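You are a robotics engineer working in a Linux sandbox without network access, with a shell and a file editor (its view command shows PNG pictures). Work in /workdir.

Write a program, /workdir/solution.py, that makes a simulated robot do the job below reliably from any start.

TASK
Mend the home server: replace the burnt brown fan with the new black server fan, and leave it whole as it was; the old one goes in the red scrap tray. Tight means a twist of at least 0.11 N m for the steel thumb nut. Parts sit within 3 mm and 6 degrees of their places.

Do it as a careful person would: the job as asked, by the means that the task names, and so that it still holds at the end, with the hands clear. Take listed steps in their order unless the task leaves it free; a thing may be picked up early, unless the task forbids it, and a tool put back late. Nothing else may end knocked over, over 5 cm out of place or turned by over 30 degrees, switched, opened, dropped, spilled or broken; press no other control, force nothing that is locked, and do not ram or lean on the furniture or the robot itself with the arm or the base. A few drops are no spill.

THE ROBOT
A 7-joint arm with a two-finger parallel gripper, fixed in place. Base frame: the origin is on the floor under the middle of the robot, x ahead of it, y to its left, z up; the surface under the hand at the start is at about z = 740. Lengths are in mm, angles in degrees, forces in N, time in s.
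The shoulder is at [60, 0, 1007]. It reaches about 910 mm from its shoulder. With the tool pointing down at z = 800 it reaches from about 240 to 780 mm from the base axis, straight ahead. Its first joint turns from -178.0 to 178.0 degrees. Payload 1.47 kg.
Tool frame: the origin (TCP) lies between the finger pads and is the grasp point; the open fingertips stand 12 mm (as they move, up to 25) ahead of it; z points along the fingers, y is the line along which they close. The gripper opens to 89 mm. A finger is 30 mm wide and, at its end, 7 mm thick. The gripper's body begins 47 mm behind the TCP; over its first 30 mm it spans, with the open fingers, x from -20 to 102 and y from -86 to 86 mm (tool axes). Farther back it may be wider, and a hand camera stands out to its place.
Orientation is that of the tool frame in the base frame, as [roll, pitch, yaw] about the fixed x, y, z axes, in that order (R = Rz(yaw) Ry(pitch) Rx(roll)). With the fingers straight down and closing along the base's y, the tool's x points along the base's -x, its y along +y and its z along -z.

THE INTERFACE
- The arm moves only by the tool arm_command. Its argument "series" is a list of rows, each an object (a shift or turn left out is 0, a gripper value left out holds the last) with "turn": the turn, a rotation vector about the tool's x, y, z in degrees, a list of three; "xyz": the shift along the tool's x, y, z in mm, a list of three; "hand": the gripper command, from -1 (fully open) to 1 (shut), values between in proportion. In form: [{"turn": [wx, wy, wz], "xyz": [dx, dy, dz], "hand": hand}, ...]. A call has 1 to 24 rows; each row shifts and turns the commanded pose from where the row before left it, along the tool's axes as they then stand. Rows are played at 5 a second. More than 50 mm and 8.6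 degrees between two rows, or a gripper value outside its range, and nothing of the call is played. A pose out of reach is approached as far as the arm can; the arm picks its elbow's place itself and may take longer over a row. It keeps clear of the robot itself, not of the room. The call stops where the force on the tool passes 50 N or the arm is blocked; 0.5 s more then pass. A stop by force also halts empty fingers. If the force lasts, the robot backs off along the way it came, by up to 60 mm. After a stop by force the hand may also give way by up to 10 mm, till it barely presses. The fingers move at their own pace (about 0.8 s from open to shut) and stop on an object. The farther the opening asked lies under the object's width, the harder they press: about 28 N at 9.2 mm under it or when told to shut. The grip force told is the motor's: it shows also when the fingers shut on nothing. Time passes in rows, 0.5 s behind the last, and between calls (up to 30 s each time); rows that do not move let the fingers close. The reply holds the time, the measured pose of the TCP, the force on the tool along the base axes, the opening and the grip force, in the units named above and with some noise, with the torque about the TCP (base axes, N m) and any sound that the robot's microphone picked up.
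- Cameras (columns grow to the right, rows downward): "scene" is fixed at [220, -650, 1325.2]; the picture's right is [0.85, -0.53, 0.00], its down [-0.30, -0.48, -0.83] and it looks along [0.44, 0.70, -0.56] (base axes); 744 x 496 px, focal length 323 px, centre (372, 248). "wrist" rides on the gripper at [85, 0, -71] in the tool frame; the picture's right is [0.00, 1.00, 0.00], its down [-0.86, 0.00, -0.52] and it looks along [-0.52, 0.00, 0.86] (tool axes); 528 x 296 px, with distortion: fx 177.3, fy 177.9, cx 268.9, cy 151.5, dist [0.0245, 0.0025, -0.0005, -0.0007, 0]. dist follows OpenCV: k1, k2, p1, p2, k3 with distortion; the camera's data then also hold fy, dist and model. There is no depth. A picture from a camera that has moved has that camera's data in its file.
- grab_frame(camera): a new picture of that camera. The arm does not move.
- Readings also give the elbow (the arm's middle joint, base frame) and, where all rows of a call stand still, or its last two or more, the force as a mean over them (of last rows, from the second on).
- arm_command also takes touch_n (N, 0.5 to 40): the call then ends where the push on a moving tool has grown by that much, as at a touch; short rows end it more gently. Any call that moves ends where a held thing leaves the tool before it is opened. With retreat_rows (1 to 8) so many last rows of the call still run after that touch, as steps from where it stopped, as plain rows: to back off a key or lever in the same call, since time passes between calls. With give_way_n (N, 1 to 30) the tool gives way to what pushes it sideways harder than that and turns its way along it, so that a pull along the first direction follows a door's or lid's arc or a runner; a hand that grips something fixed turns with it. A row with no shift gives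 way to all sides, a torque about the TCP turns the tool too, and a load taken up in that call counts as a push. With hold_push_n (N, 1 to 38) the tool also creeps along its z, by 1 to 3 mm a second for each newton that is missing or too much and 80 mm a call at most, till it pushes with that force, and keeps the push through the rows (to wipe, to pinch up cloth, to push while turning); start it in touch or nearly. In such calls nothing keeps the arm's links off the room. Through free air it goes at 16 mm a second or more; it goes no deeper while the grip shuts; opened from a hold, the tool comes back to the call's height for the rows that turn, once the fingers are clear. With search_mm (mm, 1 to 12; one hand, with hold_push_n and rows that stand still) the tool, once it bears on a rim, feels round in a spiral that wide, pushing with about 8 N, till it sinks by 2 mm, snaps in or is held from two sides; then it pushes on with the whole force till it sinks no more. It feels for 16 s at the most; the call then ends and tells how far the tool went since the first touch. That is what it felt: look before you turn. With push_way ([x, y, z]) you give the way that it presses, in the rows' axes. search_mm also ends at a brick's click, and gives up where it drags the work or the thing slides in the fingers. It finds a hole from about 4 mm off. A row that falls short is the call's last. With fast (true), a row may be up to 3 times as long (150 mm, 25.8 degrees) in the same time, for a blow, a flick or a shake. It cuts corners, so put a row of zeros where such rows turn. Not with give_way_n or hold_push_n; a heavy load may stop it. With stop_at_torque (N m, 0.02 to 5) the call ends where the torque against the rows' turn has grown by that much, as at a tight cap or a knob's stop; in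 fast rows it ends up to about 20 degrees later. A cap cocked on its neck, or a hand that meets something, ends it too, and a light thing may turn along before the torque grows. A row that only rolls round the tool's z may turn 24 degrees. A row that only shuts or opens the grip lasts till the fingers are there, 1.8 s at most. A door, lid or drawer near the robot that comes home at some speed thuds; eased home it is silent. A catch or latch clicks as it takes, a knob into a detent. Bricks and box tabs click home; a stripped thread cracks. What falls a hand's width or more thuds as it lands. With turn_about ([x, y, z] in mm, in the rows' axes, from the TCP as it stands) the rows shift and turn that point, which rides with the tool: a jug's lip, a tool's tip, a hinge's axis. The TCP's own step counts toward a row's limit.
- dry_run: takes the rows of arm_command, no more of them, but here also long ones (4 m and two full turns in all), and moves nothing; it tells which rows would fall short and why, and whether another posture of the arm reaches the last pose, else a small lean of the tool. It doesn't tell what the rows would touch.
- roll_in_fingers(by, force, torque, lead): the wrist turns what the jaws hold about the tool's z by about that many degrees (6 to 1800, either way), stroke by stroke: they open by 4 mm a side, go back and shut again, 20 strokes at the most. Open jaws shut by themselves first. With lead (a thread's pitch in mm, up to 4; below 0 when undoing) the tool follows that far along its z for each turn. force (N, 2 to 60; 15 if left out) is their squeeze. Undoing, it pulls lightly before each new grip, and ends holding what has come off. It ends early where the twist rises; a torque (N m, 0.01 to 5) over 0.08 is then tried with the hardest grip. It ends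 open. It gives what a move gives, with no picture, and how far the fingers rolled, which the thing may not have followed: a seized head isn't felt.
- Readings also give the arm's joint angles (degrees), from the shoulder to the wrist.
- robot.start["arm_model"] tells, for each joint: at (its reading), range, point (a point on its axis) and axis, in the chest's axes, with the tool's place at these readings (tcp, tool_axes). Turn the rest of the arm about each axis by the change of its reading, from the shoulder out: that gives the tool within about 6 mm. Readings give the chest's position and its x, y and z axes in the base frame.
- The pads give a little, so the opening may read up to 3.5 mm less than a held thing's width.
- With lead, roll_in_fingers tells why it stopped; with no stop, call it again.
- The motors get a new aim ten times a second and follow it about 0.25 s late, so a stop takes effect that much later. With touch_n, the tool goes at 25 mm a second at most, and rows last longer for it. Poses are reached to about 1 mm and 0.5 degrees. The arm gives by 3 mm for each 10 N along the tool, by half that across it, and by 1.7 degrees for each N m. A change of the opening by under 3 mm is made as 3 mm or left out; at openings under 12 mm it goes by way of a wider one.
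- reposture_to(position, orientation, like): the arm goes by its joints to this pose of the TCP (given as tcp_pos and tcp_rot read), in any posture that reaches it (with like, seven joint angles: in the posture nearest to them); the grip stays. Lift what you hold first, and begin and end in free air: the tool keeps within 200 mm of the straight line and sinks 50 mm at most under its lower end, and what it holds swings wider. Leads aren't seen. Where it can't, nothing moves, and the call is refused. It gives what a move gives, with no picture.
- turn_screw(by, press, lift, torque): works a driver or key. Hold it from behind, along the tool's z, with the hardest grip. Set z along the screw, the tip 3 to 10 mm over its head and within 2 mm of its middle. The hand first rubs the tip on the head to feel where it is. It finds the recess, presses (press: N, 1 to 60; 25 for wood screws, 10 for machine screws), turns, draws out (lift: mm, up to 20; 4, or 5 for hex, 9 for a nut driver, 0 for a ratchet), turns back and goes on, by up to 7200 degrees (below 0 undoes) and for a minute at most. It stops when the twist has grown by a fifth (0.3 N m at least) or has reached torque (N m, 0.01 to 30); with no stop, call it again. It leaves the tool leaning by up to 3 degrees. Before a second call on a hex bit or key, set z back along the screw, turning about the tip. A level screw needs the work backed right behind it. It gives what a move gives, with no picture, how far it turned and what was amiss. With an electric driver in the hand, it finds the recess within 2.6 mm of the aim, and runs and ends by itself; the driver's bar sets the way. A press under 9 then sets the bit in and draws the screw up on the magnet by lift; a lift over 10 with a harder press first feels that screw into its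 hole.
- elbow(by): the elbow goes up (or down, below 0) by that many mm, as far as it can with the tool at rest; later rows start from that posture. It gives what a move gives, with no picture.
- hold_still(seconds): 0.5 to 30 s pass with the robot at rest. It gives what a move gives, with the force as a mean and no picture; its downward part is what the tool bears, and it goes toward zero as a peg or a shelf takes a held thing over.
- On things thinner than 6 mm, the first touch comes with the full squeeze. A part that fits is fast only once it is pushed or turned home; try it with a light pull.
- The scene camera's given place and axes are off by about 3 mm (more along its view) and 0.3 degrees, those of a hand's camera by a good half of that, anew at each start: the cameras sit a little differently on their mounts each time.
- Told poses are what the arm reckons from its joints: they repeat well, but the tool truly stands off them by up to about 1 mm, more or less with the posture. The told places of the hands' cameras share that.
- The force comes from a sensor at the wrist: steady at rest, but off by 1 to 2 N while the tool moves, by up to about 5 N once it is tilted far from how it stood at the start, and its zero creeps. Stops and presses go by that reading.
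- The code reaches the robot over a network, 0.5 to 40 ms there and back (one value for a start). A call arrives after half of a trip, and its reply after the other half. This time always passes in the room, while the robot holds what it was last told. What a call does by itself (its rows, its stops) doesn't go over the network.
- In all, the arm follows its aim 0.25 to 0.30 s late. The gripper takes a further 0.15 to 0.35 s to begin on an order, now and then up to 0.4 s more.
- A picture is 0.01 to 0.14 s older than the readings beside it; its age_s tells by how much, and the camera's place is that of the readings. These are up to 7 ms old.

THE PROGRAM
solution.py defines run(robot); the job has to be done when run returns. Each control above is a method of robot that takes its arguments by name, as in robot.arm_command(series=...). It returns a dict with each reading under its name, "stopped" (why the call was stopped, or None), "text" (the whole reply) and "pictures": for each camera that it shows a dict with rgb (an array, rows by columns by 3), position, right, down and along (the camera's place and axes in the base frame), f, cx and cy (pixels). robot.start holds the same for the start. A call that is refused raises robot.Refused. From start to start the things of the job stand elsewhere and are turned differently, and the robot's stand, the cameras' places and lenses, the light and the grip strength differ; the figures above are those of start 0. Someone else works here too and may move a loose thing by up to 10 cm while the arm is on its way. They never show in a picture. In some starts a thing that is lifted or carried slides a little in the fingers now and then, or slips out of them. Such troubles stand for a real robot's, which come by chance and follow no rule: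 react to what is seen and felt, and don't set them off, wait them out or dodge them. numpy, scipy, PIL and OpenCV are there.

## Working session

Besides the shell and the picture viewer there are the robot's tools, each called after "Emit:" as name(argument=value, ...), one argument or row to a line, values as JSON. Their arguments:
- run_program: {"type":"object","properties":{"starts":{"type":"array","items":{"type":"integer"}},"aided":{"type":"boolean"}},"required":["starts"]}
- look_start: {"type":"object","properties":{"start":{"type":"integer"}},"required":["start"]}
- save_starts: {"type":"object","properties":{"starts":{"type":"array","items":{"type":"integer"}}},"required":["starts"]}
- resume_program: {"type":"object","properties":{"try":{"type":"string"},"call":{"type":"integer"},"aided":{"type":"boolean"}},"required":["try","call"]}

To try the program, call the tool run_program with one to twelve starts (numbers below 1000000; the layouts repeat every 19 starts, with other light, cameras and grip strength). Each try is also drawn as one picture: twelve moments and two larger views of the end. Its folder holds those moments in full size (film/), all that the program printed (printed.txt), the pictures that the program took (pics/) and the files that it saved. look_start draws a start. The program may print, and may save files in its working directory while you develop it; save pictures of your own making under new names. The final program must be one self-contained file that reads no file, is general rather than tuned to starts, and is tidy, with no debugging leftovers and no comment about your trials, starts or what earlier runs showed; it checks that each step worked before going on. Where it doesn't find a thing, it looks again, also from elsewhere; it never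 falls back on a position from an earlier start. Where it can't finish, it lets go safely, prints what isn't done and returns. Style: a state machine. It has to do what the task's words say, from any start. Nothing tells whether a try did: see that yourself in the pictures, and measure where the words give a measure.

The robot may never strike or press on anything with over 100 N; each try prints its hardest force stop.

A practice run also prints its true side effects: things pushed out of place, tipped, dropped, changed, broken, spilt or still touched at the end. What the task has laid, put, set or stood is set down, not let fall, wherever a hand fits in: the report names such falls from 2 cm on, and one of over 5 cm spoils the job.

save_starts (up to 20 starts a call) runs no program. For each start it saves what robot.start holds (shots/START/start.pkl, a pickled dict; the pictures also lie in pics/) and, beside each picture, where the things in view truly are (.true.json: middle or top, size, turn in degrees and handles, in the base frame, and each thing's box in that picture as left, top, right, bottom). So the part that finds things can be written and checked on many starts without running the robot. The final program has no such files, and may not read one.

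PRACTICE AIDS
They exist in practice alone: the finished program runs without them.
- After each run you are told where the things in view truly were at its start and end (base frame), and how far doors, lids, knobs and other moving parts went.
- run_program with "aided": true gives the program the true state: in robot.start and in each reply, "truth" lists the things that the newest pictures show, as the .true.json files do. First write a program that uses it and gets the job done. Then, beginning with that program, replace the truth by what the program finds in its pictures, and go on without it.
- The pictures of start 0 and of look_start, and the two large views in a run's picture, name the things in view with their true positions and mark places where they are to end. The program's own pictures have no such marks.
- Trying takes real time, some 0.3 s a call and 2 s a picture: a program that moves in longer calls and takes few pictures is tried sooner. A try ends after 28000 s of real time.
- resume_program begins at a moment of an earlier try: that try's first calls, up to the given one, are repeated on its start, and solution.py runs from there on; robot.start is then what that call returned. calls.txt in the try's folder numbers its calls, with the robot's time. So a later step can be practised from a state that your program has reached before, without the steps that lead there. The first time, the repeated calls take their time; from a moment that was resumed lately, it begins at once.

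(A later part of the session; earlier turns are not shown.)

```bash
cd /workdir && cat dev/rec.py dev/ed.py dev/ana.py dev/t_plan.py dev/t_hm.py dev/t_common.py; ls runs/011_start40; ls runs/011_start40/pics | head -5; nproc; free -g
```

```text
"""rec.py RUN [from to] : recovery summary, or every line between two calls"""
import sys,re
L=open('/workdir/runs/'+sys.argv[1]+'/log.txt').read().split('\n'); n=0; st=''
for l in L:
    m=re.match(r'(\d+) ',l)
    if m: n=int(m[1])
    if len(sys.argv)>2:
        if int(sys.argv[2])<=n<=int(sys.argv[3]) and not l.startswith('    {'):
            l=re.sub(r' t [\d.]+ \[',' [',l); l=re.sub(r'; the commanded pose.*| \(the readings.*| J \[.*?\]| T [-\d.]+','',l); print(l[:230])
        continue
    if l.startswith('=='): st=l.split()[1]
    if l.startswith(('INJECT','PRINT','  > find_body','Traceback')) or st=='shift' and l.startswith(('  > lower','  > set_down')): print(n,st[:13],l.strip()[:230].replace('.0,',',').replace('.0]',']').replace('.0)',')'))
def sub(f,a,b):
    f='/workdir/dev/src/'+f; s=open(f).read(); assert s.count(a)==1,(f,s.count(a),a); open(f,'w').write(s.replace(a,b))
def between(f,a,b,new):
    f='/workdir/dev/src/'+f; s=open(f).read(); assert s.count(a)==1,(f,s.count(a),a); i=s.index(a); j=s.index(b,i); open(f,'w').write(s[:i]+new+s[j:])
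import re,sys,glob,numpy as np
for d in sys.argv[1:]:
    L=open(d+'/log.txt').read().split('\n'); st=''; tcp=None; srv=None; out=[]; held=False
    for l in L:
        if l.startswith('=='): st=' '.join(l.split()[1:-4]); continue
        m=re.match(r'(\d+) (\w+) .* t [\d.]+ \[(.*?)\] \[(.*?)\] .* w ([\d.]+) ([\d.]+)',l)
        if m:
            tcp=np.array(eval(m[3])); held=float(m[6])>5
            if "'touch_n': 3" in l and not st.startswith(('calib','tighten')): out.append(f'{st}: down at {tcp[2]}')
            if 'stopped' in l and 'touch_n' not in l and 'stop_at' not in l and 'hold_push' not in l: out.append('STOP '+l[:6]+l[l.index('stopped'):])
        m=re.search(r'like = \(F\((.*?)\)',l)
        if m: srv=np.array(eval(m[1]))
        m=re.search(r'find_fan = F\((.*?)\)',l)
        if m and st.startswith(('pull_fan','fit_fan')) and not held:
            f=np.array(eval(m[1])); a=np.radians(srv[2]); e=f[:2]-srv[:2]; out.append('arrow u%.1f v%.1f'%(e@[np.cos(a),np.sin(a)],e@[-np.sin(a),np.cos(a)]))
        if ' PIC ' in l and held:
            for nm,c,y,t in re.findall(r'(\w+) \[(.*?)\] y([-\d.]+) t([\d.]+)',l):
                c=np.array(eval(c))
                if np.hypot(*(c-tcp)[:2])<25 and abs(c[2]-tcp[2])<45: out.append(f'{nm}@{st.split()[0]} {(c-tcp).round().astype(int).tolist()}'+(f' tilt{t}' if float(t) else ''))
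    print(d,'; '.join(out)); print()
from t_hm import *
import time
class R:
    Refused=KeyError
    start=pickle.load(open('/workdir/shots/13/start.pkl','rb'))
j=Job(R()); j.table_z=739.9; j.server=Frame((559.9,138.6),-41.07); j.mount=np.array([-0.08,-0.04,-0.02,-0.08,-0.51,0.99])
vs=[load('010_start32',n,j.mount) for n in (247,249,252)]
t=time.time(); j.table=Table(vs,j.server,j.table_z); j.tray=j.seek_tray(); print('tray',j.tray.origin,j.tray.yaw,time.time()-t)
for p in j.parts: p.place='lost'
def plan(part,centre,axes):
    j.part=part; part.body=Body(np.array(centre,float),axes); t=time.time()
    class Stop(Exception): pass
    def lr(pose,opening,above): 
        fr=sys._getframe(1).f_locals; print(part.name,'grasp',pose,round(opening),'\n   goal',fr['goal'],len(fr['plans']),len(fr['goals']),'%.1fs'%(time.time()-t)); raise Stop
    j.lower_round=lr
    try: j.shift()
    except Stop: pass
    except Failed as e: print(part.name,e)
    part.misses.clear()
E_=lambda *a:Rotation.from_euler('ZYX',a,degrees=True).as_matrix()
S=lambda u,v,h:at(j.server.point(u,v),739.9+h)
plan(j.new_fan,(608,57,773),E_(-131,0,77))
plan(j.new_fan,S(200,0,14),E_(10,0,90))
plan(j.new_fan,S(200,0,20),E_(10,90,0))
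plan(j.new_fan,S(200,0,20),E_(10,180,0))
plan(j.nuts[0],S(170,-30,10),E_(10,90,0))
plan(j.nuts[0],S(50,-32,10),E_(10,0,0))
plan(j.nuts[0],S(50,-32,14),E_(10,90,0))
plan(j.nuts[0],S(50,32,10),E_(10,0,0))
plan(j.nuts[0],S(115,0,10),E_(10,0,0))
plan(j.nuts[0],S(-45,90,12),E_(10,0,0))
plan(j.bar,S(220,0,7),E_(40,0,90))
plan(j.bar,S(220,0,8.5),E_(40,0,180))
plan(j.bar,S(0,-30,40),E_(-31,10,30))
rel=j.relief(); t=time.time(); P=Plan(vs[1],j.server.moved(0,21),760,(260,230),1.0); v=rel.veil(P); print(time.time()-t)
show([rel.heights[200:600,200:600]*4,P.rgb,(v-740)*4],3)
from t_common import *
import re
def load(run,n,mount=np.zeros(6)):
    j=json.load(open(f'/workdir/runs/{run}/pics/{n:03d}_wrist.json')); j['rgb']=cv2.imread(f'/workdir/runs/{run}/pics/{n:03d}_wrist.png')[:,:,::-1].copy(); return View(j,mount)
if __name__=='__main__':
    run='010_start32'
    log=open(f'/workdir/runs/{run}/log.txt').read()
    mount=np.array(eval(re.search(r"'mount': '(.*?)'",log)[1])); srv=Frame((559.9,138.6),-41.07); print(mount)
    ims=[]
    for n,z in ((244,743),(244,765),(249,743),(249,765)):
        V=load(run,n,mount); P=Plan(V,srv.moved(0,21),z,(150,125),0.4); im=P.rgb.copy()
        for u in range(-140,141,20):
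            c=int((u/0.4)+P.middle[0]); im[:,c]=im[:,c]*0.6+np.array([100,100,0]); 
        for v in range(-100,141,20):
            r=int(((v-21)/0.4)+P.middle[1]); im[r]=im[r]*0.6+np.array([100,100,0])
        im=np.ascontiguousarray(im[::-1])
        for u in range(-140,141,40): cv2.putText(im,str(u),(int(u/0.4+P.middle[0]),12),0,0.45,(255,255,0))
        for v in range(-100,141,40): cv2.putText(im,str(v),(0,int(-(v-21)/0.4+P.middle[1])),0,0.45,(255,255,0))
        print(n,srv.local(V.position),V.position[2]-740)
        ims.append(im)
    show(ims,2)
import glob,pickle,json,sys,os,numpy as np,cv2
import types
sol=types.ModuleType('sol'); sys.modules['sol']=sol
exec(''.join(open(f).read() for f in sorted(glob.glob('/workdir/dev/src/*.py'))),sol.__dict__)
from sol import *
def rm(r): return Rotation.from_euler('xyz',r,degrees=True).as_matrix()
def L(path,mount=np.zeros(6)):
    d=pickle.load(open('/workdir/runs/'+path+'.pkl','rb')); V=View(d['pic'],mount); V.hide_fingers(np.array(d['tcp_pos']),rm(d['tcp_rot']),d['w']); V.d=d; return V
def truth(V,name): return [t for t in V.d['truth'] if name in t['name'] and 'centre' in t]
def show(ims,n,f='/tmp/v/a.png',sc=1):
    ims=[np.clip(i if i.ndim==3 else np.dstack([i]*3),0,255).astype(np.uint8) for i in ims]
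    h=max(i.shape[0] for i in ims);w=max(i.shape[1] for i in ims)
    S=np.zeros((h*((len(ims)+n-1)//n),w*n,3),np.uint8)
    for k,i in enumerate(ims): S[k//n*h:k//n*h+i.shape[0],k%n*w:k%n*w+i.shape[1]]=i
    cv2.imwrite(f,cv2.resize(S[:,:,::-1],None,fx=sc,fy=sc,interpolation=cv2.INTER_AREA if sc<1 else cv2.INTER_CUBIC))
STS=(2,4,5,6,8,13,15,17)
np.set_printoptions(precision=2,suppress=True,linewidth=200)
calls.txt
film
film.png
fit_194.pkl
fit_194.png
log.txt
pics
printed.txt
solution.py
000_scene.json
000_scene.png
000_wrist.json
000_wrist.png
005_wrist.json
2
               total        used        free      shared  buff/cache   available
Mem:               3           0           3           0           0           3
Swap:              0           0           0
```

```bash
cd /workdir && python dev/rec.py 011_start48 | cut -c1-230 | head -70
```

```text
98 park INJECT left nut [303. 501. 860.] tilt 24
100 park PRINT park: the left nut slipped
111 search_nearby > find_body = None None true [([-247, 55, 6], -22, 0), ([493, 294, 794], -50, 0)]
122 search_server > find_body = None None true [([-247, 55, 6], -22, 0), ([493, 294, 794], -50, 0)]
136 search_table > find_body = None None true [([-247, 55, 6], -22, 0), ([493, 294, 794], -50, 0)]
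144 search_table > find_body = B(687.4,422.3,741.9 tilt143 x[0.63, -0.71, -0.32] z[0.23, 0.56, -0.8]) [0.748940033435357] true [([-247, 55, 6], -22, 0), ([493, 294, 794], -50, 0)]
144 shift PRINT shift: the hand cannot get at the left nut
156 search_nearby > find_body = B(686.7,421.2,744.6 tilt145 x[0.99, -0.05, 0.16] z[0.16, 0.56, -0.81]) [0.7497597607760839] true [([-247, 55, 6], -22, 0), ([493, 294, 794], -50, 0)]
156 shift PRINT shift: the hand cannot get at the left nut
167 search_nearby > find_body = B(687.1,421.3,744.6 tilt143 x[-0.84, -0.31, -0.45] z[0.22, 0.56, -0.8]) [0.7284884826935821] true [([-247, 55, 6], -22, 0), ([493, 294, 794], -50, 0)]
167 shift PRINT shift: the hand cannot get at the left nut
178 search_nearby > find_body = B(686.5,421.2,744.7 tilt36 x[0.95, 0.13, 0.28] z[-0.16, -0.57, 0.8]) [0.7444626826663199] true [([-247, 55, 6], -22, 0), ([493, 294, 794], -50, 0)]
178 shift PRINT shift: the hand cannot get at the left nut
189 search_nearby > find_body = B(686.4,421.3,743.8 tilt33 x[0.53, 0.66, 0.53] z[-0.18, -0.52, 0.83]) [0.7272319977975085] true [([-247, 55, 6], -22, 0), ([493, 294, 794], -50, 0)]
189 shift PRINT shift: the hand cannot get at the left nut
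200 search_nearby > find_body = B(687.2,421.3,744.4 tilt37 x[-0.05, 0.83, 0.56] z[-0.23, -0.55, 0.8]) [0.7368295173433251] true [([-247, 55, 6], -22, 0), ([493, 294, 794], -50, 0)]
200 shift PRINT shift: the hand cannot get at the left nut
211 search_nearby > find_body = B(687.1,421.3,744.5 tilt142 x[-0.84, 0.54, 0.1] z[0.26, 0.56, -0.79]) [0.7361643554586664] true [([-247, 55, 6], -22, 0), ([493, 294, 794], -50, 0)]
211 shift PRINT shift: the hand cannot get at the left nut
222 search_nearby > find_body = B(684.3,421.8,747.6 tilt142 x[-0.45, -0.66, -0.61] z[0.29, 0.54, -0.79]) [0.7032869838686817] true [([-247, 55, 6], -22, 0), ([493, 294, 794], -50, 0)]
222 shift PRINT shift: the hand cannot get at the left nut
233 search_nearby > find_body = B(684,421.8,748.0 tilt142 x[-0.92, 0.37, -0.11] z[0.31, 0.54, -0.78]) [0.7113269092894704] true [([-247, 55, 6], -22, 0), ([493, 294, 794], -50, 0)]
233 shift PRINT shift: the hand cannot get at the left nut
244 search_nearby > find_body = B(687.3,421.6,744.6 tilt39 x[-0.73, 0.63, 0.26] z[-0.22, -0.58, 0.78]) [0.7231546869183646] true [([-247, 55, 6], -22, 0), ([493, 294, 794], -50, 0)]
244 shift PRINT shift: the hand cannot get at the left nut
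255 search_nearby > find_body = B(687.1,421.4,745.0 tilt142 x[-0.93, -0.14, -0.33] z[0.2, 0.58, -0.79]) [0.7437602646147086] true [([-247, 55, 6], -22, 0), ([493, 294, 794], -50, 0)]
255 shift PRINT shift: the hand cannot get at the left nut
266 search_nearby > find_body = B(686.5,421.7,744.6 tilt142 x[-0.67, -0.5, -0.55] z[0.21, 0.58, -0.79]) [0.7222434290498809] true [([-247, 55, 6], -22, 0), ([493, 294, 794], -50, 0)]
266 shift PRINT shift: the hand cannot get at the left nut
266 give_up PRINT Not done: the left nut is not in the server; the burnt fan is not in the tray; the new fan is not in the server
```

View /workdir/runs/011_start48/fit_156.png

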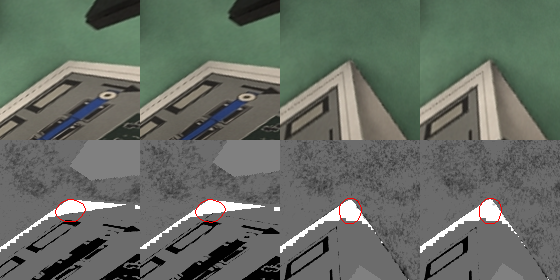

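View /workdir/runs/011_start48/film.png

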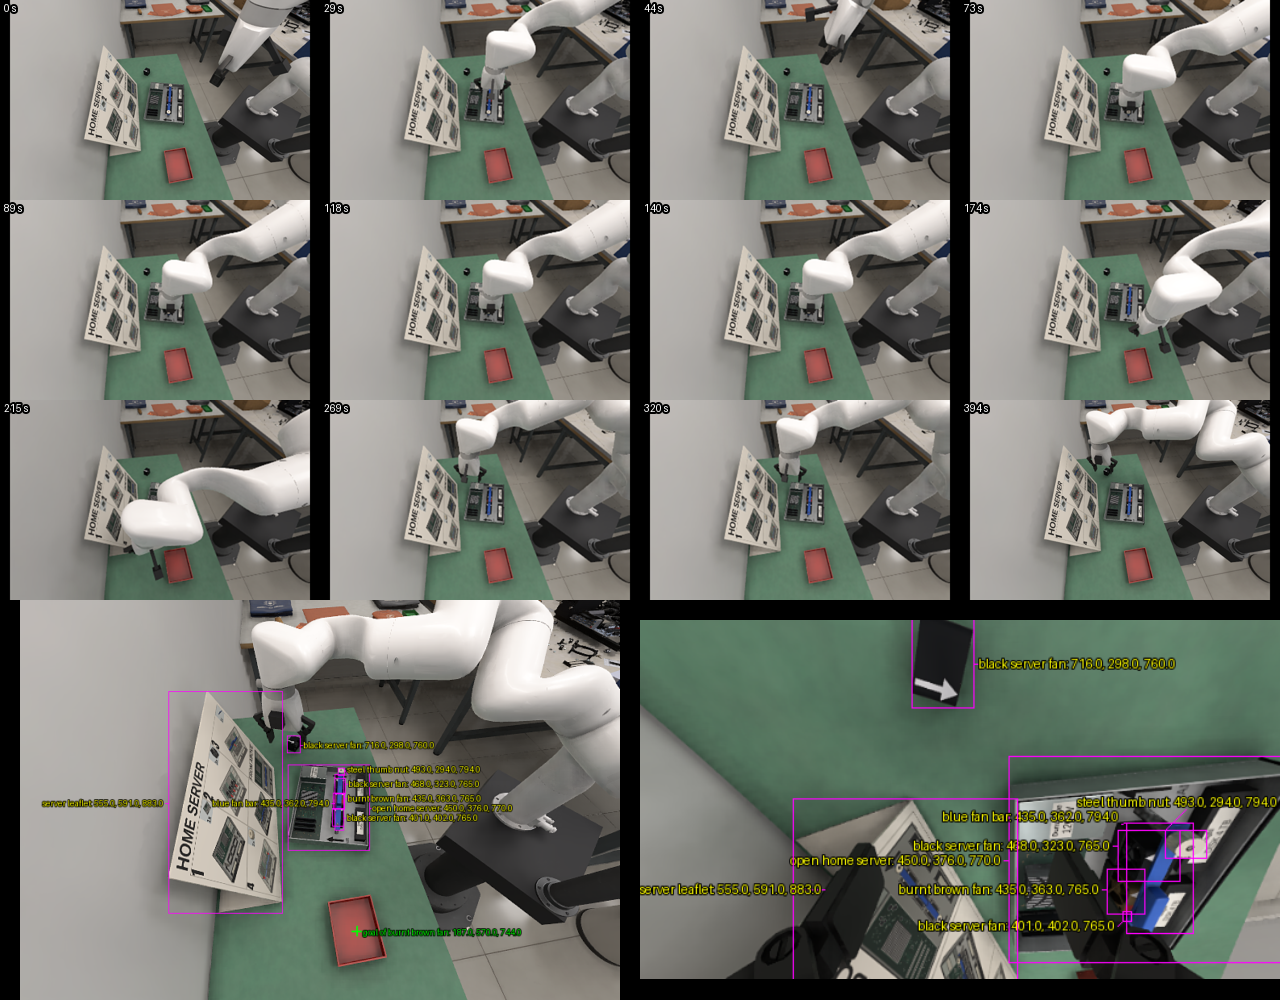

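```bash
cd /workdir && grep -H -i "slip" runs/00[2-9]*/printed.txt runs/010*/printed.txt | cut -c1-150; for r in 42 46 51; do echo "--- $r"; python dev/rec.py 011_start$r | cut -c1-250; done
```

```text
runs/010_start21/printed.txt:[205] fetch: the new fan slipped
runs/010_start23/printed.txt:[319] fetch: the right nut slipped
runs/010_start32/printed.txt:[203] fit_fan: the new fan slipped
runs/010_start34/printed.txt:[213] fetch: the new fan slipped
--- 42
178 park INJECT bar [645. 273. 860.] tilt 29
180 park PRINT park: the bar slipped
191 search_nearby > find_body = B(672.9,274.7,763.9 tilt13 x[0.18, -0.97, -0.16] z[0.18, -0.13, 0.97]) [0.6082033116073967] true [([672, 276, 765], -79, 16)]
191 shift > lower_round P(671.9,274.4,780.7,f104.1,l0,t0) 41.4
197 shift > set_down P(630.9,120.1,781.6,f-35.9,l0,t0)
213 pull_fan INJECT burnt fan [511. 352. 822.] tilt 0
215 pull_fan PRINT pull_fan: the burnt fan slipped
227 search_server > find_body = B(520.9,346.7,758.1 tilt55 x[0.54, -0.2, 0.82] z[-0.75, 0.33, 0.57]) [0.5233372085020037] true [([514, 350, 770], -23, 19)]
227 shift > lower_round P(520.9,346.7,786.6,f-23.1,l0,t0) 45.3
265 fetch INJECT new fan [641. 194. 803.] tilt 0
267 fetch PRINT fetch: the new fan slipped
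268 recover PRINT recover: the arm was stopped on its way: stopped in row 3: the held thing left the tool; the commanded pose is now the measured one
299 fit_bar INJECT bar [572. 236. 860.] tilt 0
301 fit_bar PRINT fit_bar: the bar slipped
313 search_server > find_body = B(573.1,236,779.5 tilt15 x[0.49, 0.83, -0.27] z[0.13, 0.23, 0.96]) [0.3739281813546664] true [([574, 238, 780], -120, 15)]
313 shift > lower_round P(571.1,232,802.3,f64.7,l-22,t0) 46.4
319 shift > set_down P(514.1,183.7,778.9,f-50.3,l0,t0)
354 fit_nut INJECT left nut [428. 387. 860.] tilt 24
356 fit_nut PRINT fit_nut: the left nut slipped
368 search_server > find_body = B(430.4,443.9,759.8 tilt50 x[-0.84, -0.55, 0.01] z[0.42, -0.64, 0.64]) [0.8901456834079976] true [([430, 444, 755], -49, 0), ([684, 283, 746], 35, 0)]
368 shift > lower_round P(436.5,440.3,784.3,f150.1,l45,t0) 30.1
375 shift > set_down P(271.1,471.7,770.7,f50.1,l0,t0)
531 inspect PRINT Done: the new fan is in, the bar is clamped, and the burnt fan is in the tray.
--- 46
177 park INJECT bar [722. 124. 860.] tilt 0
179 park PRINT park: the bar slipped
219 shift > lower_round P(826.4,119.5,770.7,f-1.1,l22,t0) 57.4
222 shift PRINT shift: the fingers did not close on the new fan
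229 shift > lower_round P(797.8,28.3,770.8,f-7.7,l22,t0) 56.3
235 shift > set_down P(725.8,-48.3,770.8,f2.3,l22,t0)
249 fetch INJECT new fan [722. -48. 860.] tilt 46
251 fetch PRINT fetch: the new fan slipped
262 search_nearby > find_body = B(763.4,73.7,749.6 tilt83 x[0.06, -0.94, -0.32] z[0.99, 0.02, 0.13]) [0.7010021018987865] true [([539, 296, 765], -54, 0), ([762, 71, 754], 3, 90), ([601, 212, 765], -53, 0)]
262 shift > lower_round P(763.4,73.7,766,f6,l0,t0) 64.1
268 shift > set_down P(626.8,41.7,774.7,f-39,l58,t0)
283 search_nearby > find_body = B(618.5,48.3,757.8 tilt1 x[-0.61, -0.79, 0.01] z[0.02, -0.01, 1]) [0.875295240935248] true [([539, 296, 765], -54, 0), ([618, 48, 760], 141, 90), ([601, 212, 765], -53, 0)]
283 shift > lower_round P(615.9,44.6,771.6,f55,l-22,t0) 46.3
289 shift > set_down P(626.8,41.7,766,f-40,l58,t0)
341 fetch PRINT fetch: the left nut slipped
493 inspect PRINT Done: the new fan is in, the bar is clamped, and the burnt fan is in the tray.
--- 51
201 scrap_fan INJECT burnt fan [449. 334. 860.] tilt 35
203 scrap_fan PRINT scrap_fan: the burnt fan slipped
249 fit_fan INJECT new fan [635.  48. 860.] tilt 0
251 fit_fan PRINT fit_fan: the new fan slipped
263 search_server > find_body = B(619.1,59.6,760.5 tilt3 x[-0.79, 0.61, -0.01] z[0.02, 0.04, 1]) [0.46090954467982276] true [([521, 172, 765], -41, 0), ([620, 59, 765], -20, 90), ([599, 104, 765], -41, 0)]
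263 shift > lower_round P(631,48.1,796.7,f136.1,l-22,t0) 49.1
271 shift > set_down P(337.6,303.6,765.5,f-23.9,l58,t0)
307 fetch PRINT fetch: the fingers did not close on the bar
327 fetch INJECT bar [ 711. -107.  824.] tilt 0
329 fetch PRINT fetch: the bar slipped
438 fit_nut INJECT right nut [626. -16. 860.] tilt 20
440 fit_nut PRINT fit_nut: the right nut slipped
523 inspect PRINT Done: the new fan is in, the bar is clamped, and the burnt fan is in the tray.
```

```bash
cd /workdir && for r in 40 44; do echo "--- $r"; python dev/rec.py 011_start$r | cut -c1-230 | head -32; done
```

```text
--- 40
100 park INJECT left nut [389. 391. 860.] tilt 24
102 park PRINT park: the left nut slipped
180 park INJECT bar [365. 360. 860.] tilt 46
182 park PRINT park: the bar slipped
194 search_nearby > find_body = B(384,380.9,754.3 tilt170 x[-0.7, 0.69, -0.17] z[0.14, -0.11, -0.98]) [0.5970346134371339] true [([382, 382, 754], -44, 170)]
194 shift > lower_round P(384,380.9,768.2,f-40.4,l0,t0) 44.5
200 shift > set_down P(389.3,373,766,f49.6,l0,t55)
201 shift PRINT shift: the arm was stopped on its way: stopped in row 4: the force on the tool passed its limit at 50 N (the readings are from after the stop); the commanded pose is now the measured one
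207 park PRINT park: the hand met something on its way
211 park PRINT park: the arm was stopped on its way: stopped in row 4: the force on the tool passed its limit at 64 N (the readings are from after the stop); the commanded pose is now the measured one
217 park PRINT park: the hand met something on its way
222 park PRINT park: the hand met something on its way
227 park PRINT park: the hand met something on its way
233 park PRINT park: the arm was stopped on its way: stopped in row 4: the force on the tool passed its limit at 63 N (the readings are from after the stop); the commanded pose is now the measured one
238 park PRINT park: the hand met something on its way
243 park PRINT park: the hand met something on its way
247 park PRINT park: the arm was stopped on its way: stopped in row 4: the force on the tool passed its limit at 58 N (the readings are from after the stop); the commanded pose is now the measured one
252 park PRINT park: the hand met something on its way
258 park PRINT park: the arm was stopped on its way: stopped in row 4: the force on the tool passed its limit at 62 N (the readings are from after the stop); the commanded pose is now the measured one
258 give_up PRINT Not done: the left nut is not in the server; the right nut is not in the server; the bar is not in the server; the burnt fan is not in the tray; the new fan is not in the server
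262 park PRINT park: the hand met something on its way
--- 44
100 park INJECT left nut [150. 635. 787.] tilt 0
102 park PRINT park: the left nut slipped
179 park INJECT bar [285. 536. 860.] tilt 0
181 park PRINT park: the bar slipped
192 search_nearby > find_body = B(262.3,508.9,748.2 tilt94 x[-0.71, 0.7, 0] z[0.7, 0.71, -0.06]) [0.48987994337313406] true [([261, 509, 747], -45, 94)]
201 pull_fan INJECT burnt fan [363. 587. 823.] tilt 0
203 pull_fan PRINT pull_fan: the burnt fan slipped
215 search_server > find_body = B(367.5,586.6,763.5 tilt42 x[0.65, -0.44, 0.62] z[-0.31, 0.59, 0.75]) [0.583498877127242] true [([366, 590, 772], -44, 14)]
215 shift > lower_round P(367.5,586.6,786.4,f132.3,l0,t0) 55.4
222 shift PRINT shift: the burnt fan sticks
234 search_server > find_body = B(366.3,584.7,755.4 tilt40 x[-0.53, 0.56, -0.64] z[-0.49, 0.43, 0.76]) [0.42863955662311154] true [([363, 588, 765], -44, 0)]
234 shift > lower_round P(368,582.8,791,f132.4,l-22,t0) 46.9
242 scrap_fan PRINT scrap_fan: a pose is out of reach
279 fit_fan INJECT new fan [499. 516. 860.] tilt 26
281 fit_fan PRINT fit_fan: the new fan slipped
292 search_nearby > find_body = B(610.9,487.8,753.9 tilt86 x[-0.36, -0.93, 0.03] z[0.93, -0.36, 0.07]) [0.6490161727907937] true [([326, 624, 765], -44, 0), ([611, 487, 754], 71, 90), ([400, 551, 765], -44, 0)]
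292 shift > lower_round P(612.3,492.1,771,f71.5,l22,t0) 59.1
298 shift > set_down P(546.3,365.4,776.2,f41.5,l0,t-55)
313 search_nearby > find_body = B(555.7,319.5,754.2 tilt91 x[0.87, 0.49, 0] z[0.49, -0.87, -0.02]) [0.753026064080112] true [([326, 624, 765], -44, 0), ([555, 320, 754], 31, 90), ([400, 551, 765], -44, 0)]
313 shift > lower_round P(562.8,308.4,768.7,f122.8,l58,t0) 58.1
320 shift > set_down P(537.3,365.4,778.9,f17.8,l-22,t0)
355 search_nearby > find_body = B(261.1,509.8,747.1 tilt97 x[-0.71, 0.71, -0] z[0.7, 0.7, -0.12]) [0.5341251120608276] true [([261, 509, 747], -45, 94)]
367 search_nearby > find_body = B(261.7,509.1,746.6 tilt97 x[-0.71, 0.71, -0] z[0.7, 0.7, -0.12]) [0.545966427271729] true [([261, 509, 747], -45, 94)]
379 search_nearby > find_body = B(262.9,509,744.8 tilt101 x[-0.71, 0.71, -0] z[0.69, 0.7, -0.18]) [0.5273626553585565] true [([261, 509, 747], -45, 94)]
391 search_nearby > find_body = B(261.7,509.1,746.7 tilt98 x[-0.71, 0.7, -0] z[0.7, 0.7, -0.13]) [0.5503461282429564] true [([261, 509, 747], -45, 94)]
404 search_nearby > find_body = B(262,509.5,745.2 tilt101 x[-0.71, 0.71, -0] z[0.69, 0.69, -0.19]) [0.5260054718638709] true [([261, 509, 747], -45, 94)]
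417 search_nearby > find_body = B(262.5,509,745.3 tilt100 x[-0.71, 0.71, -0] z[0.7, 0.7, -0.17]) [0.5305493321809358] true [([261, 509, 747], -45, 94)]
430 search_nearby > find_body = B(261.6,509.8,745.3 tilt100 x[0.71, -0.71, 0.01] z[0.7, 0.7, -0.18]) [0.5287322784068287] true [([261, 509, 747], -45, 94)]
442 search_nearby > find_body = B(262.4,509,745.5 tilt101 x[-0.71, 0.7, 0] z[0.69, 0.7, -0.18]) [0.5279923196005871] true [([261, 509, 747], -45, 94)]
455 search_nearby > find_body = B(262.5,509.1,745.9 tilt102 x[-0.71, 0.71, -0.01] z[0.69, 0.69, -0.2]) [0.5312074616969015] true [([261, 509, 747], -45, 94)]
468 search_nearby > find_body = B(262.1,508.9,746.8 tilt97 x[-0.71, 0.7, -0] z[0.7, 0.7, -0.11]) [0.5601395657488806] true [([261, 509, 747], -45, 94)]
481 search_nearby > find_body = B(262.5,508.9,745.5 tilt101 x[-0.71, 0.7, -0] z[0.69, 0.7, -0.19]) [0.5206313027870832] true [([261, 509, 747], -45, 94)]
```

```bash
cd /workdir && grep -m3 "'server'" runs/011_start40/log.txt | tail -1; grep "'server'" runs/011_start40/log.txt | tail -1;  python dev/rec.py 011_start40 194 213; ls runs/011_start40/film
```

```text
    {'table_z': '740.20', 'server': 'F(530.3,262.0,-43.38)', 'tray': 'F(316.0,534.9,-46.09)', 'air': '0.00'}
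    {'table_z': '740.20', 'server': 'F(530.8,261.9,-43.30)', 'tray': 'F(316.0,534.9,-46.09)', 'air': '0.00'}
194 PIC 
  > find_body = B(384.0,380.9,754.3 tilt170 x[-0.7, 0.69, -0.17] z[0.14, -0.11, -0.98]) [0.5970346134371339] true [([382.0, 382.0, 754.0], -44.0, 170)]
  > find_bar = F(388.3,387.9,-39.70)
  > spot = None
  > find_bar = F(381.4,379.6,-45.74)
  > spot = None
  > find_bar = F(375.3,383.3,-47.24)
  > spot = None
  > find_bar = F(383.1,393.7,-38.70)
  > spot = None
== shift bar call 194 t 317.6
  > lower_round P(384.0,380.9,768.2,f-40.4,l0,t0) 44.5
195 arm_ 6  [383.6, 381.1, 795.2] [179.7, 0.0, -40.5] F [-0.2, 0.1, 0.1] w 44.5 0.0 e [-0.3, 0.2, 0.1] 
196 arm_ 7 {'touch_n': 6} [384.1, 381.2, 767.9] [179.8, 0.0, -40.6] F [0.1, 0.2, -0.5] w 44.5 0.0 e [0.1, 0.3, -0.2] 
197 arm_ 1  [383.1, 379.9, 768.1] [179.7, 0.0, -41.3] F [-2.9, -2.2, 1.5] w 14.0 28.1 e [-0.9, -1.0, -0.0] 
198 arm_ 7 {'touch_n': 10} [383.6, 381.3, 788.2] [179.8, 0.0, -40.6] F [-0.2, 0.2, -0.5] w 13.7 28.0 e [-0.3, 0.4, 0.1] 
199 arm_ 5  [383.7, 381.2, 860.7] [179.9, 0.0, -40.5] F [-0.1, 0.1, -0.5] w 13.7 27.6 e [-0.3, 0.3, 0.5] 
200 arm_ 19  [389.3, 373.2, 860.3] [-124.8, -0.3, 49.5] F [3.6, 0.5, 0.9] w 13.7 27.6 e [0.0, 0.2, 0.1] 
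  > set_down P(389.3,373.0,766.0,f49.6,l0,t55)
201 arm_ 4  [387.5, 377.3, 796.8] [-126.0, -0.8, 49.3] F [0.9, 1.4, 2.4] w 13.7 28.0 e [-1.8, 4.2, 10.8] stops so far: 1, the hardest at 50 N / stopped in row 4: the force on the tool passed its limit at 50 N
PRINT shift: the arm was stopped on its way: stopped in row 4: the force on the tool passed its limit at 50 N
== recover bar call 201 t 343.2
202 arm_ 6  [388.8, 375.9, 861.1] [-125.4, -0.1, 49.3] F [3.5, 0.4, 0.9] w 13.7 28.1 e [1.3, -1.4, 0.9] stops so far: 1, the hardest at 50 N
203 arm_ 2  [388.8, 375.9, 860.9] [-125.5, -0.1, 49.3] F [3.5, 0.3, 0.9] w 13.7 28.2 e [1.3, -1.4, 0.7] stops so far: 1, the hardest at 50 N
== park bar call 203 t 345.9
204 arm_ 2  [390.5, 372.1, 860.7] [-125.5, -0.1, 49.3] F [3.6, 0.3, 0.9] w 13.7 27.3 e [1.2, -0.9, 0.4] stops so far: 1, the hardest at 50 N
205 PIC blue fan bar [380, 378, 852] y41.0 t125
  > clear_parking = P(389.3,373.0,774.6,f49.4,l0,t54)
  > set_down P(389.3,373.0,766.0,f49.4,l0,t54)
206 arm_ 4  [390.1, 375.3, 795.0] [-128.6, -1.3, 48.8] F [-5.3, 0.0, 22.7] w 13.7 27.9 e [0.8, 2.3, 9.0] stops so far: 1, the hardest at 50 N
207 arm_ 4  [393.2, 368.5, 851.4] [-123.1, 1.0, 50.0] F [3.8, 0.1, 0.9] w 13.7 27.6 e [3.9, -4.4, -8.9] stops so far: 1, the hardest at 50 N
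PRINT park: the hand met something on its way
== recover bar call 207 t 349.7
208 arm_ 2  [392.6, 368.5, 860.0] [-123.1, 0.1, 50.0] F [3.9, 0.4, 0.9] w 13.7 28.1 e [-0.6, 0.0, -0.2] stops so far: 1, the hardest at 50 N
== park bar call 208 t 350.7
209 arm_ 2  [389.4, 373.4, 860.5] [-123.1, 0.1, 50.0] F [3.8, 0.3, 0.7] w 13.7 27.7 e [0.1, 0.4, 0.3] stops so far: 1, the hardest at 50 N
210 PIC blue fan bar [379, 380, 853] y41.0 t123
  > clear_parking = P(389.3,373.0,774.2,f50.0,l0,t57)
  > set_down P(389.3,373.0,766.0,f50.0,l0,t57)
211 arm_ 4  [387.8, 378.6, 798.8] [-124.5, -0.8, 50.1] F [-0.5, 0.7, 5.4] w 13.7 27.8 e [-1.6, 5.6, 12.8] stops so far: 2, the hardest at 64 N / stopped in row 4: the force on the tool passed its limit at 64 N
PRINT park: the arm was stopped on its way: stopped in row 4: the force on the tool passed its limit at 64 N
== recover bar call 211 t 353.0
212 arm_ 6  [389.6, 377.0, 860.3] [-123.9, 0.1, 50.1] F [3.5, 0.5, 0.9] w 13.7 27.4 e [1.8, -1.6, 0.1] stops so far: 2, the hardest at 64 N
213 arm_ 2  [389.5, 377.1, 860.2] [-123.9, 0.1, 50.1] F [3.5, 0.4, 0.7] w 13.7 28.0 e [1.7, -1.5, -0.0] stops so far: 2, the hardest at 64 N
== park bar call 213 t 355.7
00_0s.png
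01_29s.png
02_52s.png
03_79s.png
04_99s.png
05_128s.png
06_153s.png
07_193s.png
08_229s.png
09_283s.png
10_336s.png
11_404s.png
```

View /workdir/runs/011_start40/film.png

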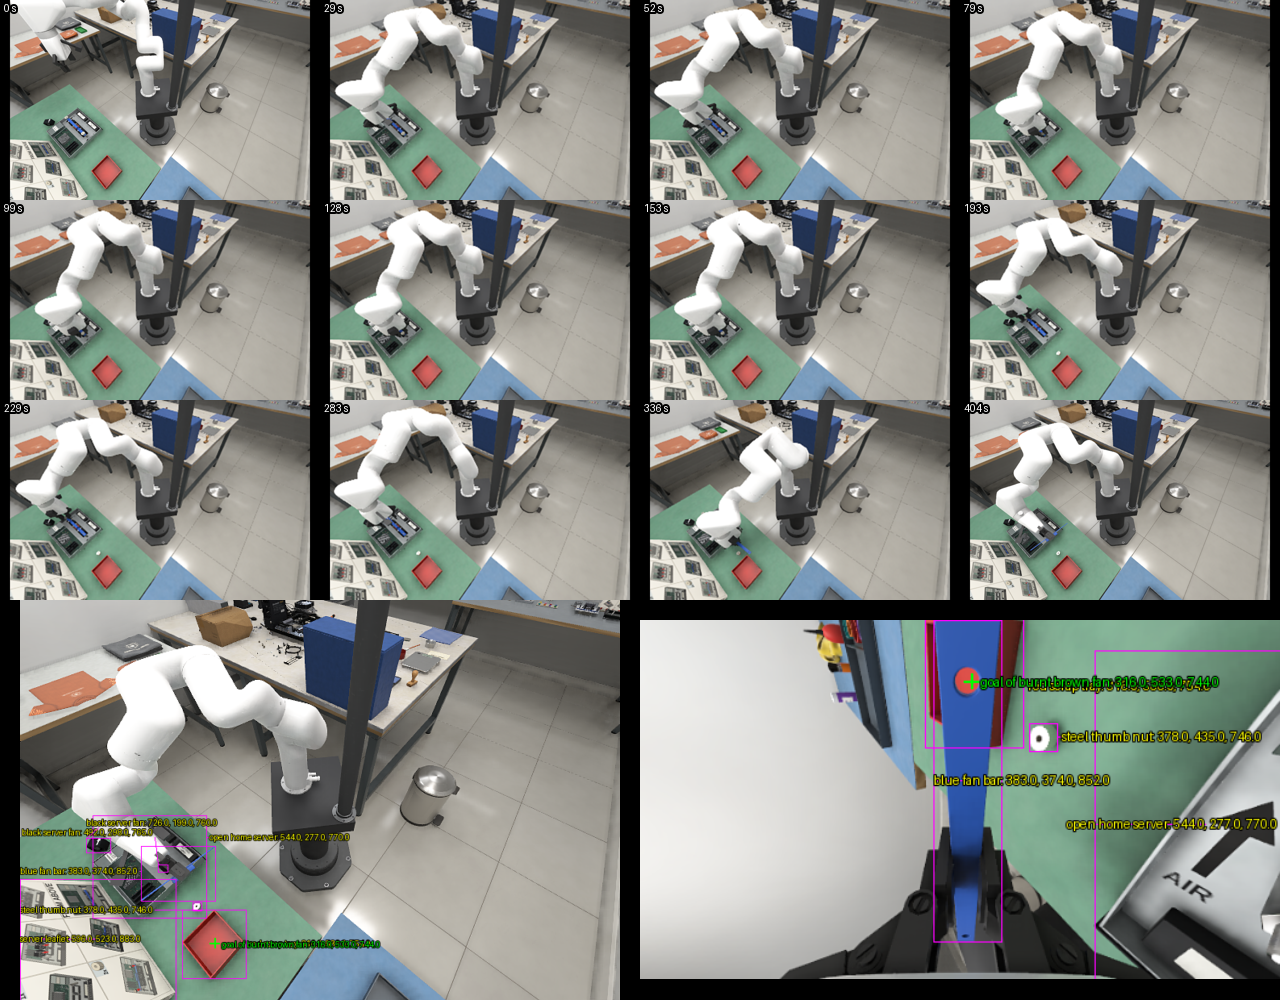

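```bash
cd /workdir && python dev/rec.py 011_start44 234 246; echo ------; python dev/rec.py 011_start46 210 223; echo -----; python dev/rec.py 011_start51 300 312
```

```text
234 PIC 
  > find_body = B(366.3,584.7,755.4 tilt40 x[-0.53, 0.56, -0.64] z[-0.49, 0.43, 0.76]) [0.42863955662311154] true [([363.0, 588.0, 765.0], -44.0, 0)]
== shift burnt fan call 234 t 384.1
  > lower_round P(368.0,582.8,791.0,f132.4,l-22,t0) 46.9
235 arm_ 20  [365.7, 573.1, 865.7] [179.8, 17.8, 96.8] F [0.3, -0.2, -0.5] w 47.2 0.1 e [-0.2, -0.9, -0.7] 
236 arm_ 7  [367.7, 581.9, 840.9] [179.9, 22.0, 132.1] F [0.2, -0.2, -0.5] w 47.2 0.0 e [-0.2, -0.9, -0.1] 
237 arm_ 13 {'touch_n': 6} [368.1, 582.3, 790.0] [179.9, 22.1, 132.1] F [0.3, -0.4, 0.0] w 47.2 0.0 e [0.2, -0.5, -0.9] 
238 arm_ 1  [368.4, 582.6, 790.5] [179.8, 22.1, 132.2] F [1.0, 0.6, -0.2] w 28.8 27.9 e [0.5, -0.2, -0.4] 
239 arm_ 7 {'touch_n': 10} [367.6, 582.5, 810.5] [179.9, 22.1, 132.1] F [-0.1, 0.0, -0.5] w 28.4 28.2 e [-0.3, -0.3, -0.4] 
240 arm_ 5  [367.7, 582.4, 883.3] [179.9, 22.0, 132.1] F [0.1, -0.1, -0.4] w 28.4 28.0 e [-0.3, -0.4, 0.3] 
== scrap_fan burnt fan call 240 t 402.1
  > tray_pose = P(191.2,731.4,801.5,f55.1,l10,t0)
241 arm_ 15  [332.9, 610.3, 878.5] [179.8, 15.6, 116.8] F [0.2, -0.2, -0.9] w 28.4 28.0 e [141.6, -121.0, 18.1] out of reach, approached as far as the arm can: row 3 (row 3: the arm is stretched; short by 4.0 mm and 2.0 degrees)
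242 arm_ 12  [324.7, 615.2, 876.4] [179.7, 14.5, 114.3] F [0.1, -0.2, -0.6] w 28.4 27.5 e [133.5, -116.2, 16.0] out of reach, approached as far as the arm can: row 1 (row 1: the arm is stretched; short by 9.0 mm and 3.0 degrees)
PRINT scrap_fan: a pose is out of reach
== recover burnt fan call 242 t 404.1
243 arm_ 2  [325.0, 615.0, 876.9] [-180.0, 14.2, 114.4] F [0.2, -0.2, -0.2] w 28.4 27.8 e [0.3, -0.2, 0.5] 
== scrap_fan burnt fan call 243 t 405.1
  > tray_pose = P(191.2,731.4,801.5,f55.1,l10,t0)
244 arm_ 12  [311.7, 623.7, 874.5] [179.8, 12.1, 109.1] F [0.0, -0.2, -1.0] w 28.4 28.4 e [120.4, -107.6, 14.1] out of reach, approached as far as the arm can: row 2 (row 2: the arm is stretched; short by 17.0 mm and 6.0 degrees)
245 arm_ 11  [191.1, 731.8, 860.7] [-179.7, -10.1, 54.9] F [-0.1, -0.3, -0.7] w 28.4 28.0 e [-0.1, 0.4, 0.3] 
246 PIC burnt brown fan [202, 748, 843] y-124.0 t32
  > find_tray = F(192.0,744.6,-34.88)
  > tray_pose = P(189.5,730.8,801.5,f55.1,l10,t0)
  > set_down P(189.5,730.8,801.5,f55.1,l10,t0)
------
210 arm_ 11  [598.3, 41.8, 1085.4] [-180.0, -20.0, 4.6] F [-0.2, -0.1, -0.5] w 88.9 0.0 e [-0.0, -0.9, 0.4] 
211 PIC 
212 arm_ 7  [543.1, 241.7, 1085.0] [179.8, -20.0, 26.7] F [0.4, -0.3, -1.0] w 88.9 0.1 e [0.1, 0.4, 0.0] 
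213 PIC 
214 arm_ 7  [417.2, 405.2, 1085.1] [179.9, -20.0, 48.6] F [0.4, -0.4, -0.8] w 88.9 0.1 e [-0.2, 0.6, 0.1] 
215 PIC 
  > find_fan = F(822.7,120.8,-93.66)
  > spot = F(822.7,120.8,-93.66)
== fetch new fan call 215 t 345.8
  > grasp_for = None
216 arm_ 20  [748.4, 108.7, 859.3] [180.0, -0.2, -80.9] F [0.5, -0.4, 0.5] w 60.1 0.1 e [-0.2, -0.4, -0.7] 
217 PIC 
  > find_fan = F(822.0,120.3,-94.76)
  > spot = F(822.0,120.3,-94.76)
  > grasp_for = None
218 arm_ 2  [747.6, 108.0, 860.3] [180.0, -0.2, -80.9] F [0.3, 0.0, 0.2] w 60.1 0.0 e [-0.3, -0.5, 0.3] 
219 PIC 
  > find_fan = F(821.9,119.6,-94.76)
  > spot = F(821.9,119.6,-94.76)
  > grasp_for = None
== shift new fan call 219 t 353.1
  > lower_round P(826.4,119.5,770.7,f-1.1,l22,t0) 57.4
220 arm_ 16  [825.5, 119.2, 820.0] [179.8, -22.0, -1.2] F [0.0, -0.2, -0.7] w 56.7 0.1 e [-0.9, -0.3, -0.7] 
221 arm_ 13 {'touch_n': 6} [826.4, 119.8, 770.6] [179.8, -22.0, -1.2] F [0.0, -0.1, -0.6] w 56.7 0.1 e [-0.1, 0.3, -0.1] 
222 arm_ 1  [826.4, 119.8, 770.6] [179.8, -22.0, -1.2] F [0.1, 0.0, -0.6] w 0.0 22.1 e [-0.1, 0.3, -0.1] 
PRINT shift: the fingers did not close on the new fan
== recover new fan call 222 t 363.1
223 arm_ 7  [825.9, 119.1, 860.3] [179.8, -22.0, -1.2] F [0.1, -0.1, -0.9] w 0.0 22.4 e [-0.5, -0.4, 0.3] 
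== search_nearby new fan call 223 t 365.1
-----
300 arm_ 24  [724.3, -6.0, 859.7] [179.8, 0.3, -53.9] F [-0.9, -0.4, 0.2] w 43.9 0.1 e [-0.1, 0.0, 0.1] 
301 arm_ 5  [751.5, -30.4, 858.7] [179.8, -0.2, -85.9] F [-1.1, -0.5, 0.0] w 43.9 0.1 e [-0.4, -0.2, -0.9] 
302 PIC 
  > find_bar = F(751.7,-30.7,274.64)
  > spot = F(751.7,-30.7,274.64)
  > grasp_for = P(751.7,-30.7,769.6,f274.6,l0,t0)
303 arm_ 3  [751.0, -30.7, 813.4] [179.8, -0.1, -85.3] F [-0.9, -0.3, 0.2] w 43.9 0.2 e [-0.7, -0.0, -1.2] 
304 PIC 
  > find_bar = F(751.8,-30.8,274.13)
  > spot = F(751.8,-30.8,274.13)
  > grasp_for = P(751.8,-30.8,769.6,f274.1,l0,t0)
  > lower_round P(751.8,-30.8,769.6,f274.1,l0,t0) 30
305 arm_ 2  [751.1, -31.1, 791.0] [179.9, -0.2, -85.8] F [-0.8, -0.3, 0.2] w 30.0 0.1 e [-0.8, -0.3, -0.6] 
306 arm_ 6 {'touch_n': 6} [751.5, -30.5, 768.6] [179.9, -0.2, -85.8] F [-0.8, -0.3, 0.6] w 30.0 0.0 e [-0.4, 0.3, -1.0] 
307 arm_ 1  [751.6, -30.5, 768.8] [179.9, -0.2, -85.8] F [-0.8, -0.1, 0.3] w 0.0 22.4 e [-0.3, 0.3, -0.8] 
PRINT fetch: the fingers did not close on the bar
== recover bar call 307 t 502.2
308 arm_ 8  [751.7, -30.8, 858.9] [179.9, -0.2, -85.8] F [-1.3, -0.7, 0.2] w 0.0 22.9 e [-0.2, 0.1, -0.7] 
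309 elbo 0 {'by': 100} [751.3, -30.7, 858.9] [179.9, -0.2, -85.8] F [-0.7, -0.4, 0.7] w 0.0 22.5 e [-0.6, 0.2, -0.7] out of reach, approached as far as the arm can: row 1
== fetch bar call 309 t 505.6
  > grasp_for = P(751.8,-30.8,769.6,f274.1,l0,t0)
310 arm_ 3  [750.7, -30.7, 813.8] [179.9, 0.1, -85.7] F [-1.3, -0.7, 0.1] w 44.6 0.0 e [-1.2, 0.2, -0.8] 
311 PIC blue fan bar [711, -108, 748] y-86.0 t0
  > find_bar = None
  > spot = None
  > find_bar = F(707.1,-35.0,271.12)
  > spot = F(707.1,-35.0,271.12)
  > grasp_for = P(707.1,-35.0,769.6,f271.1,l0,t0)
312 arm_ 3  [751.8, -30.9, 859.8] [-180.0, 0.0, -85.7] F [-1.0, -0.4, 0.8] w 44.6 0.1 e [-0.1, -0.0, 0.2] 
```

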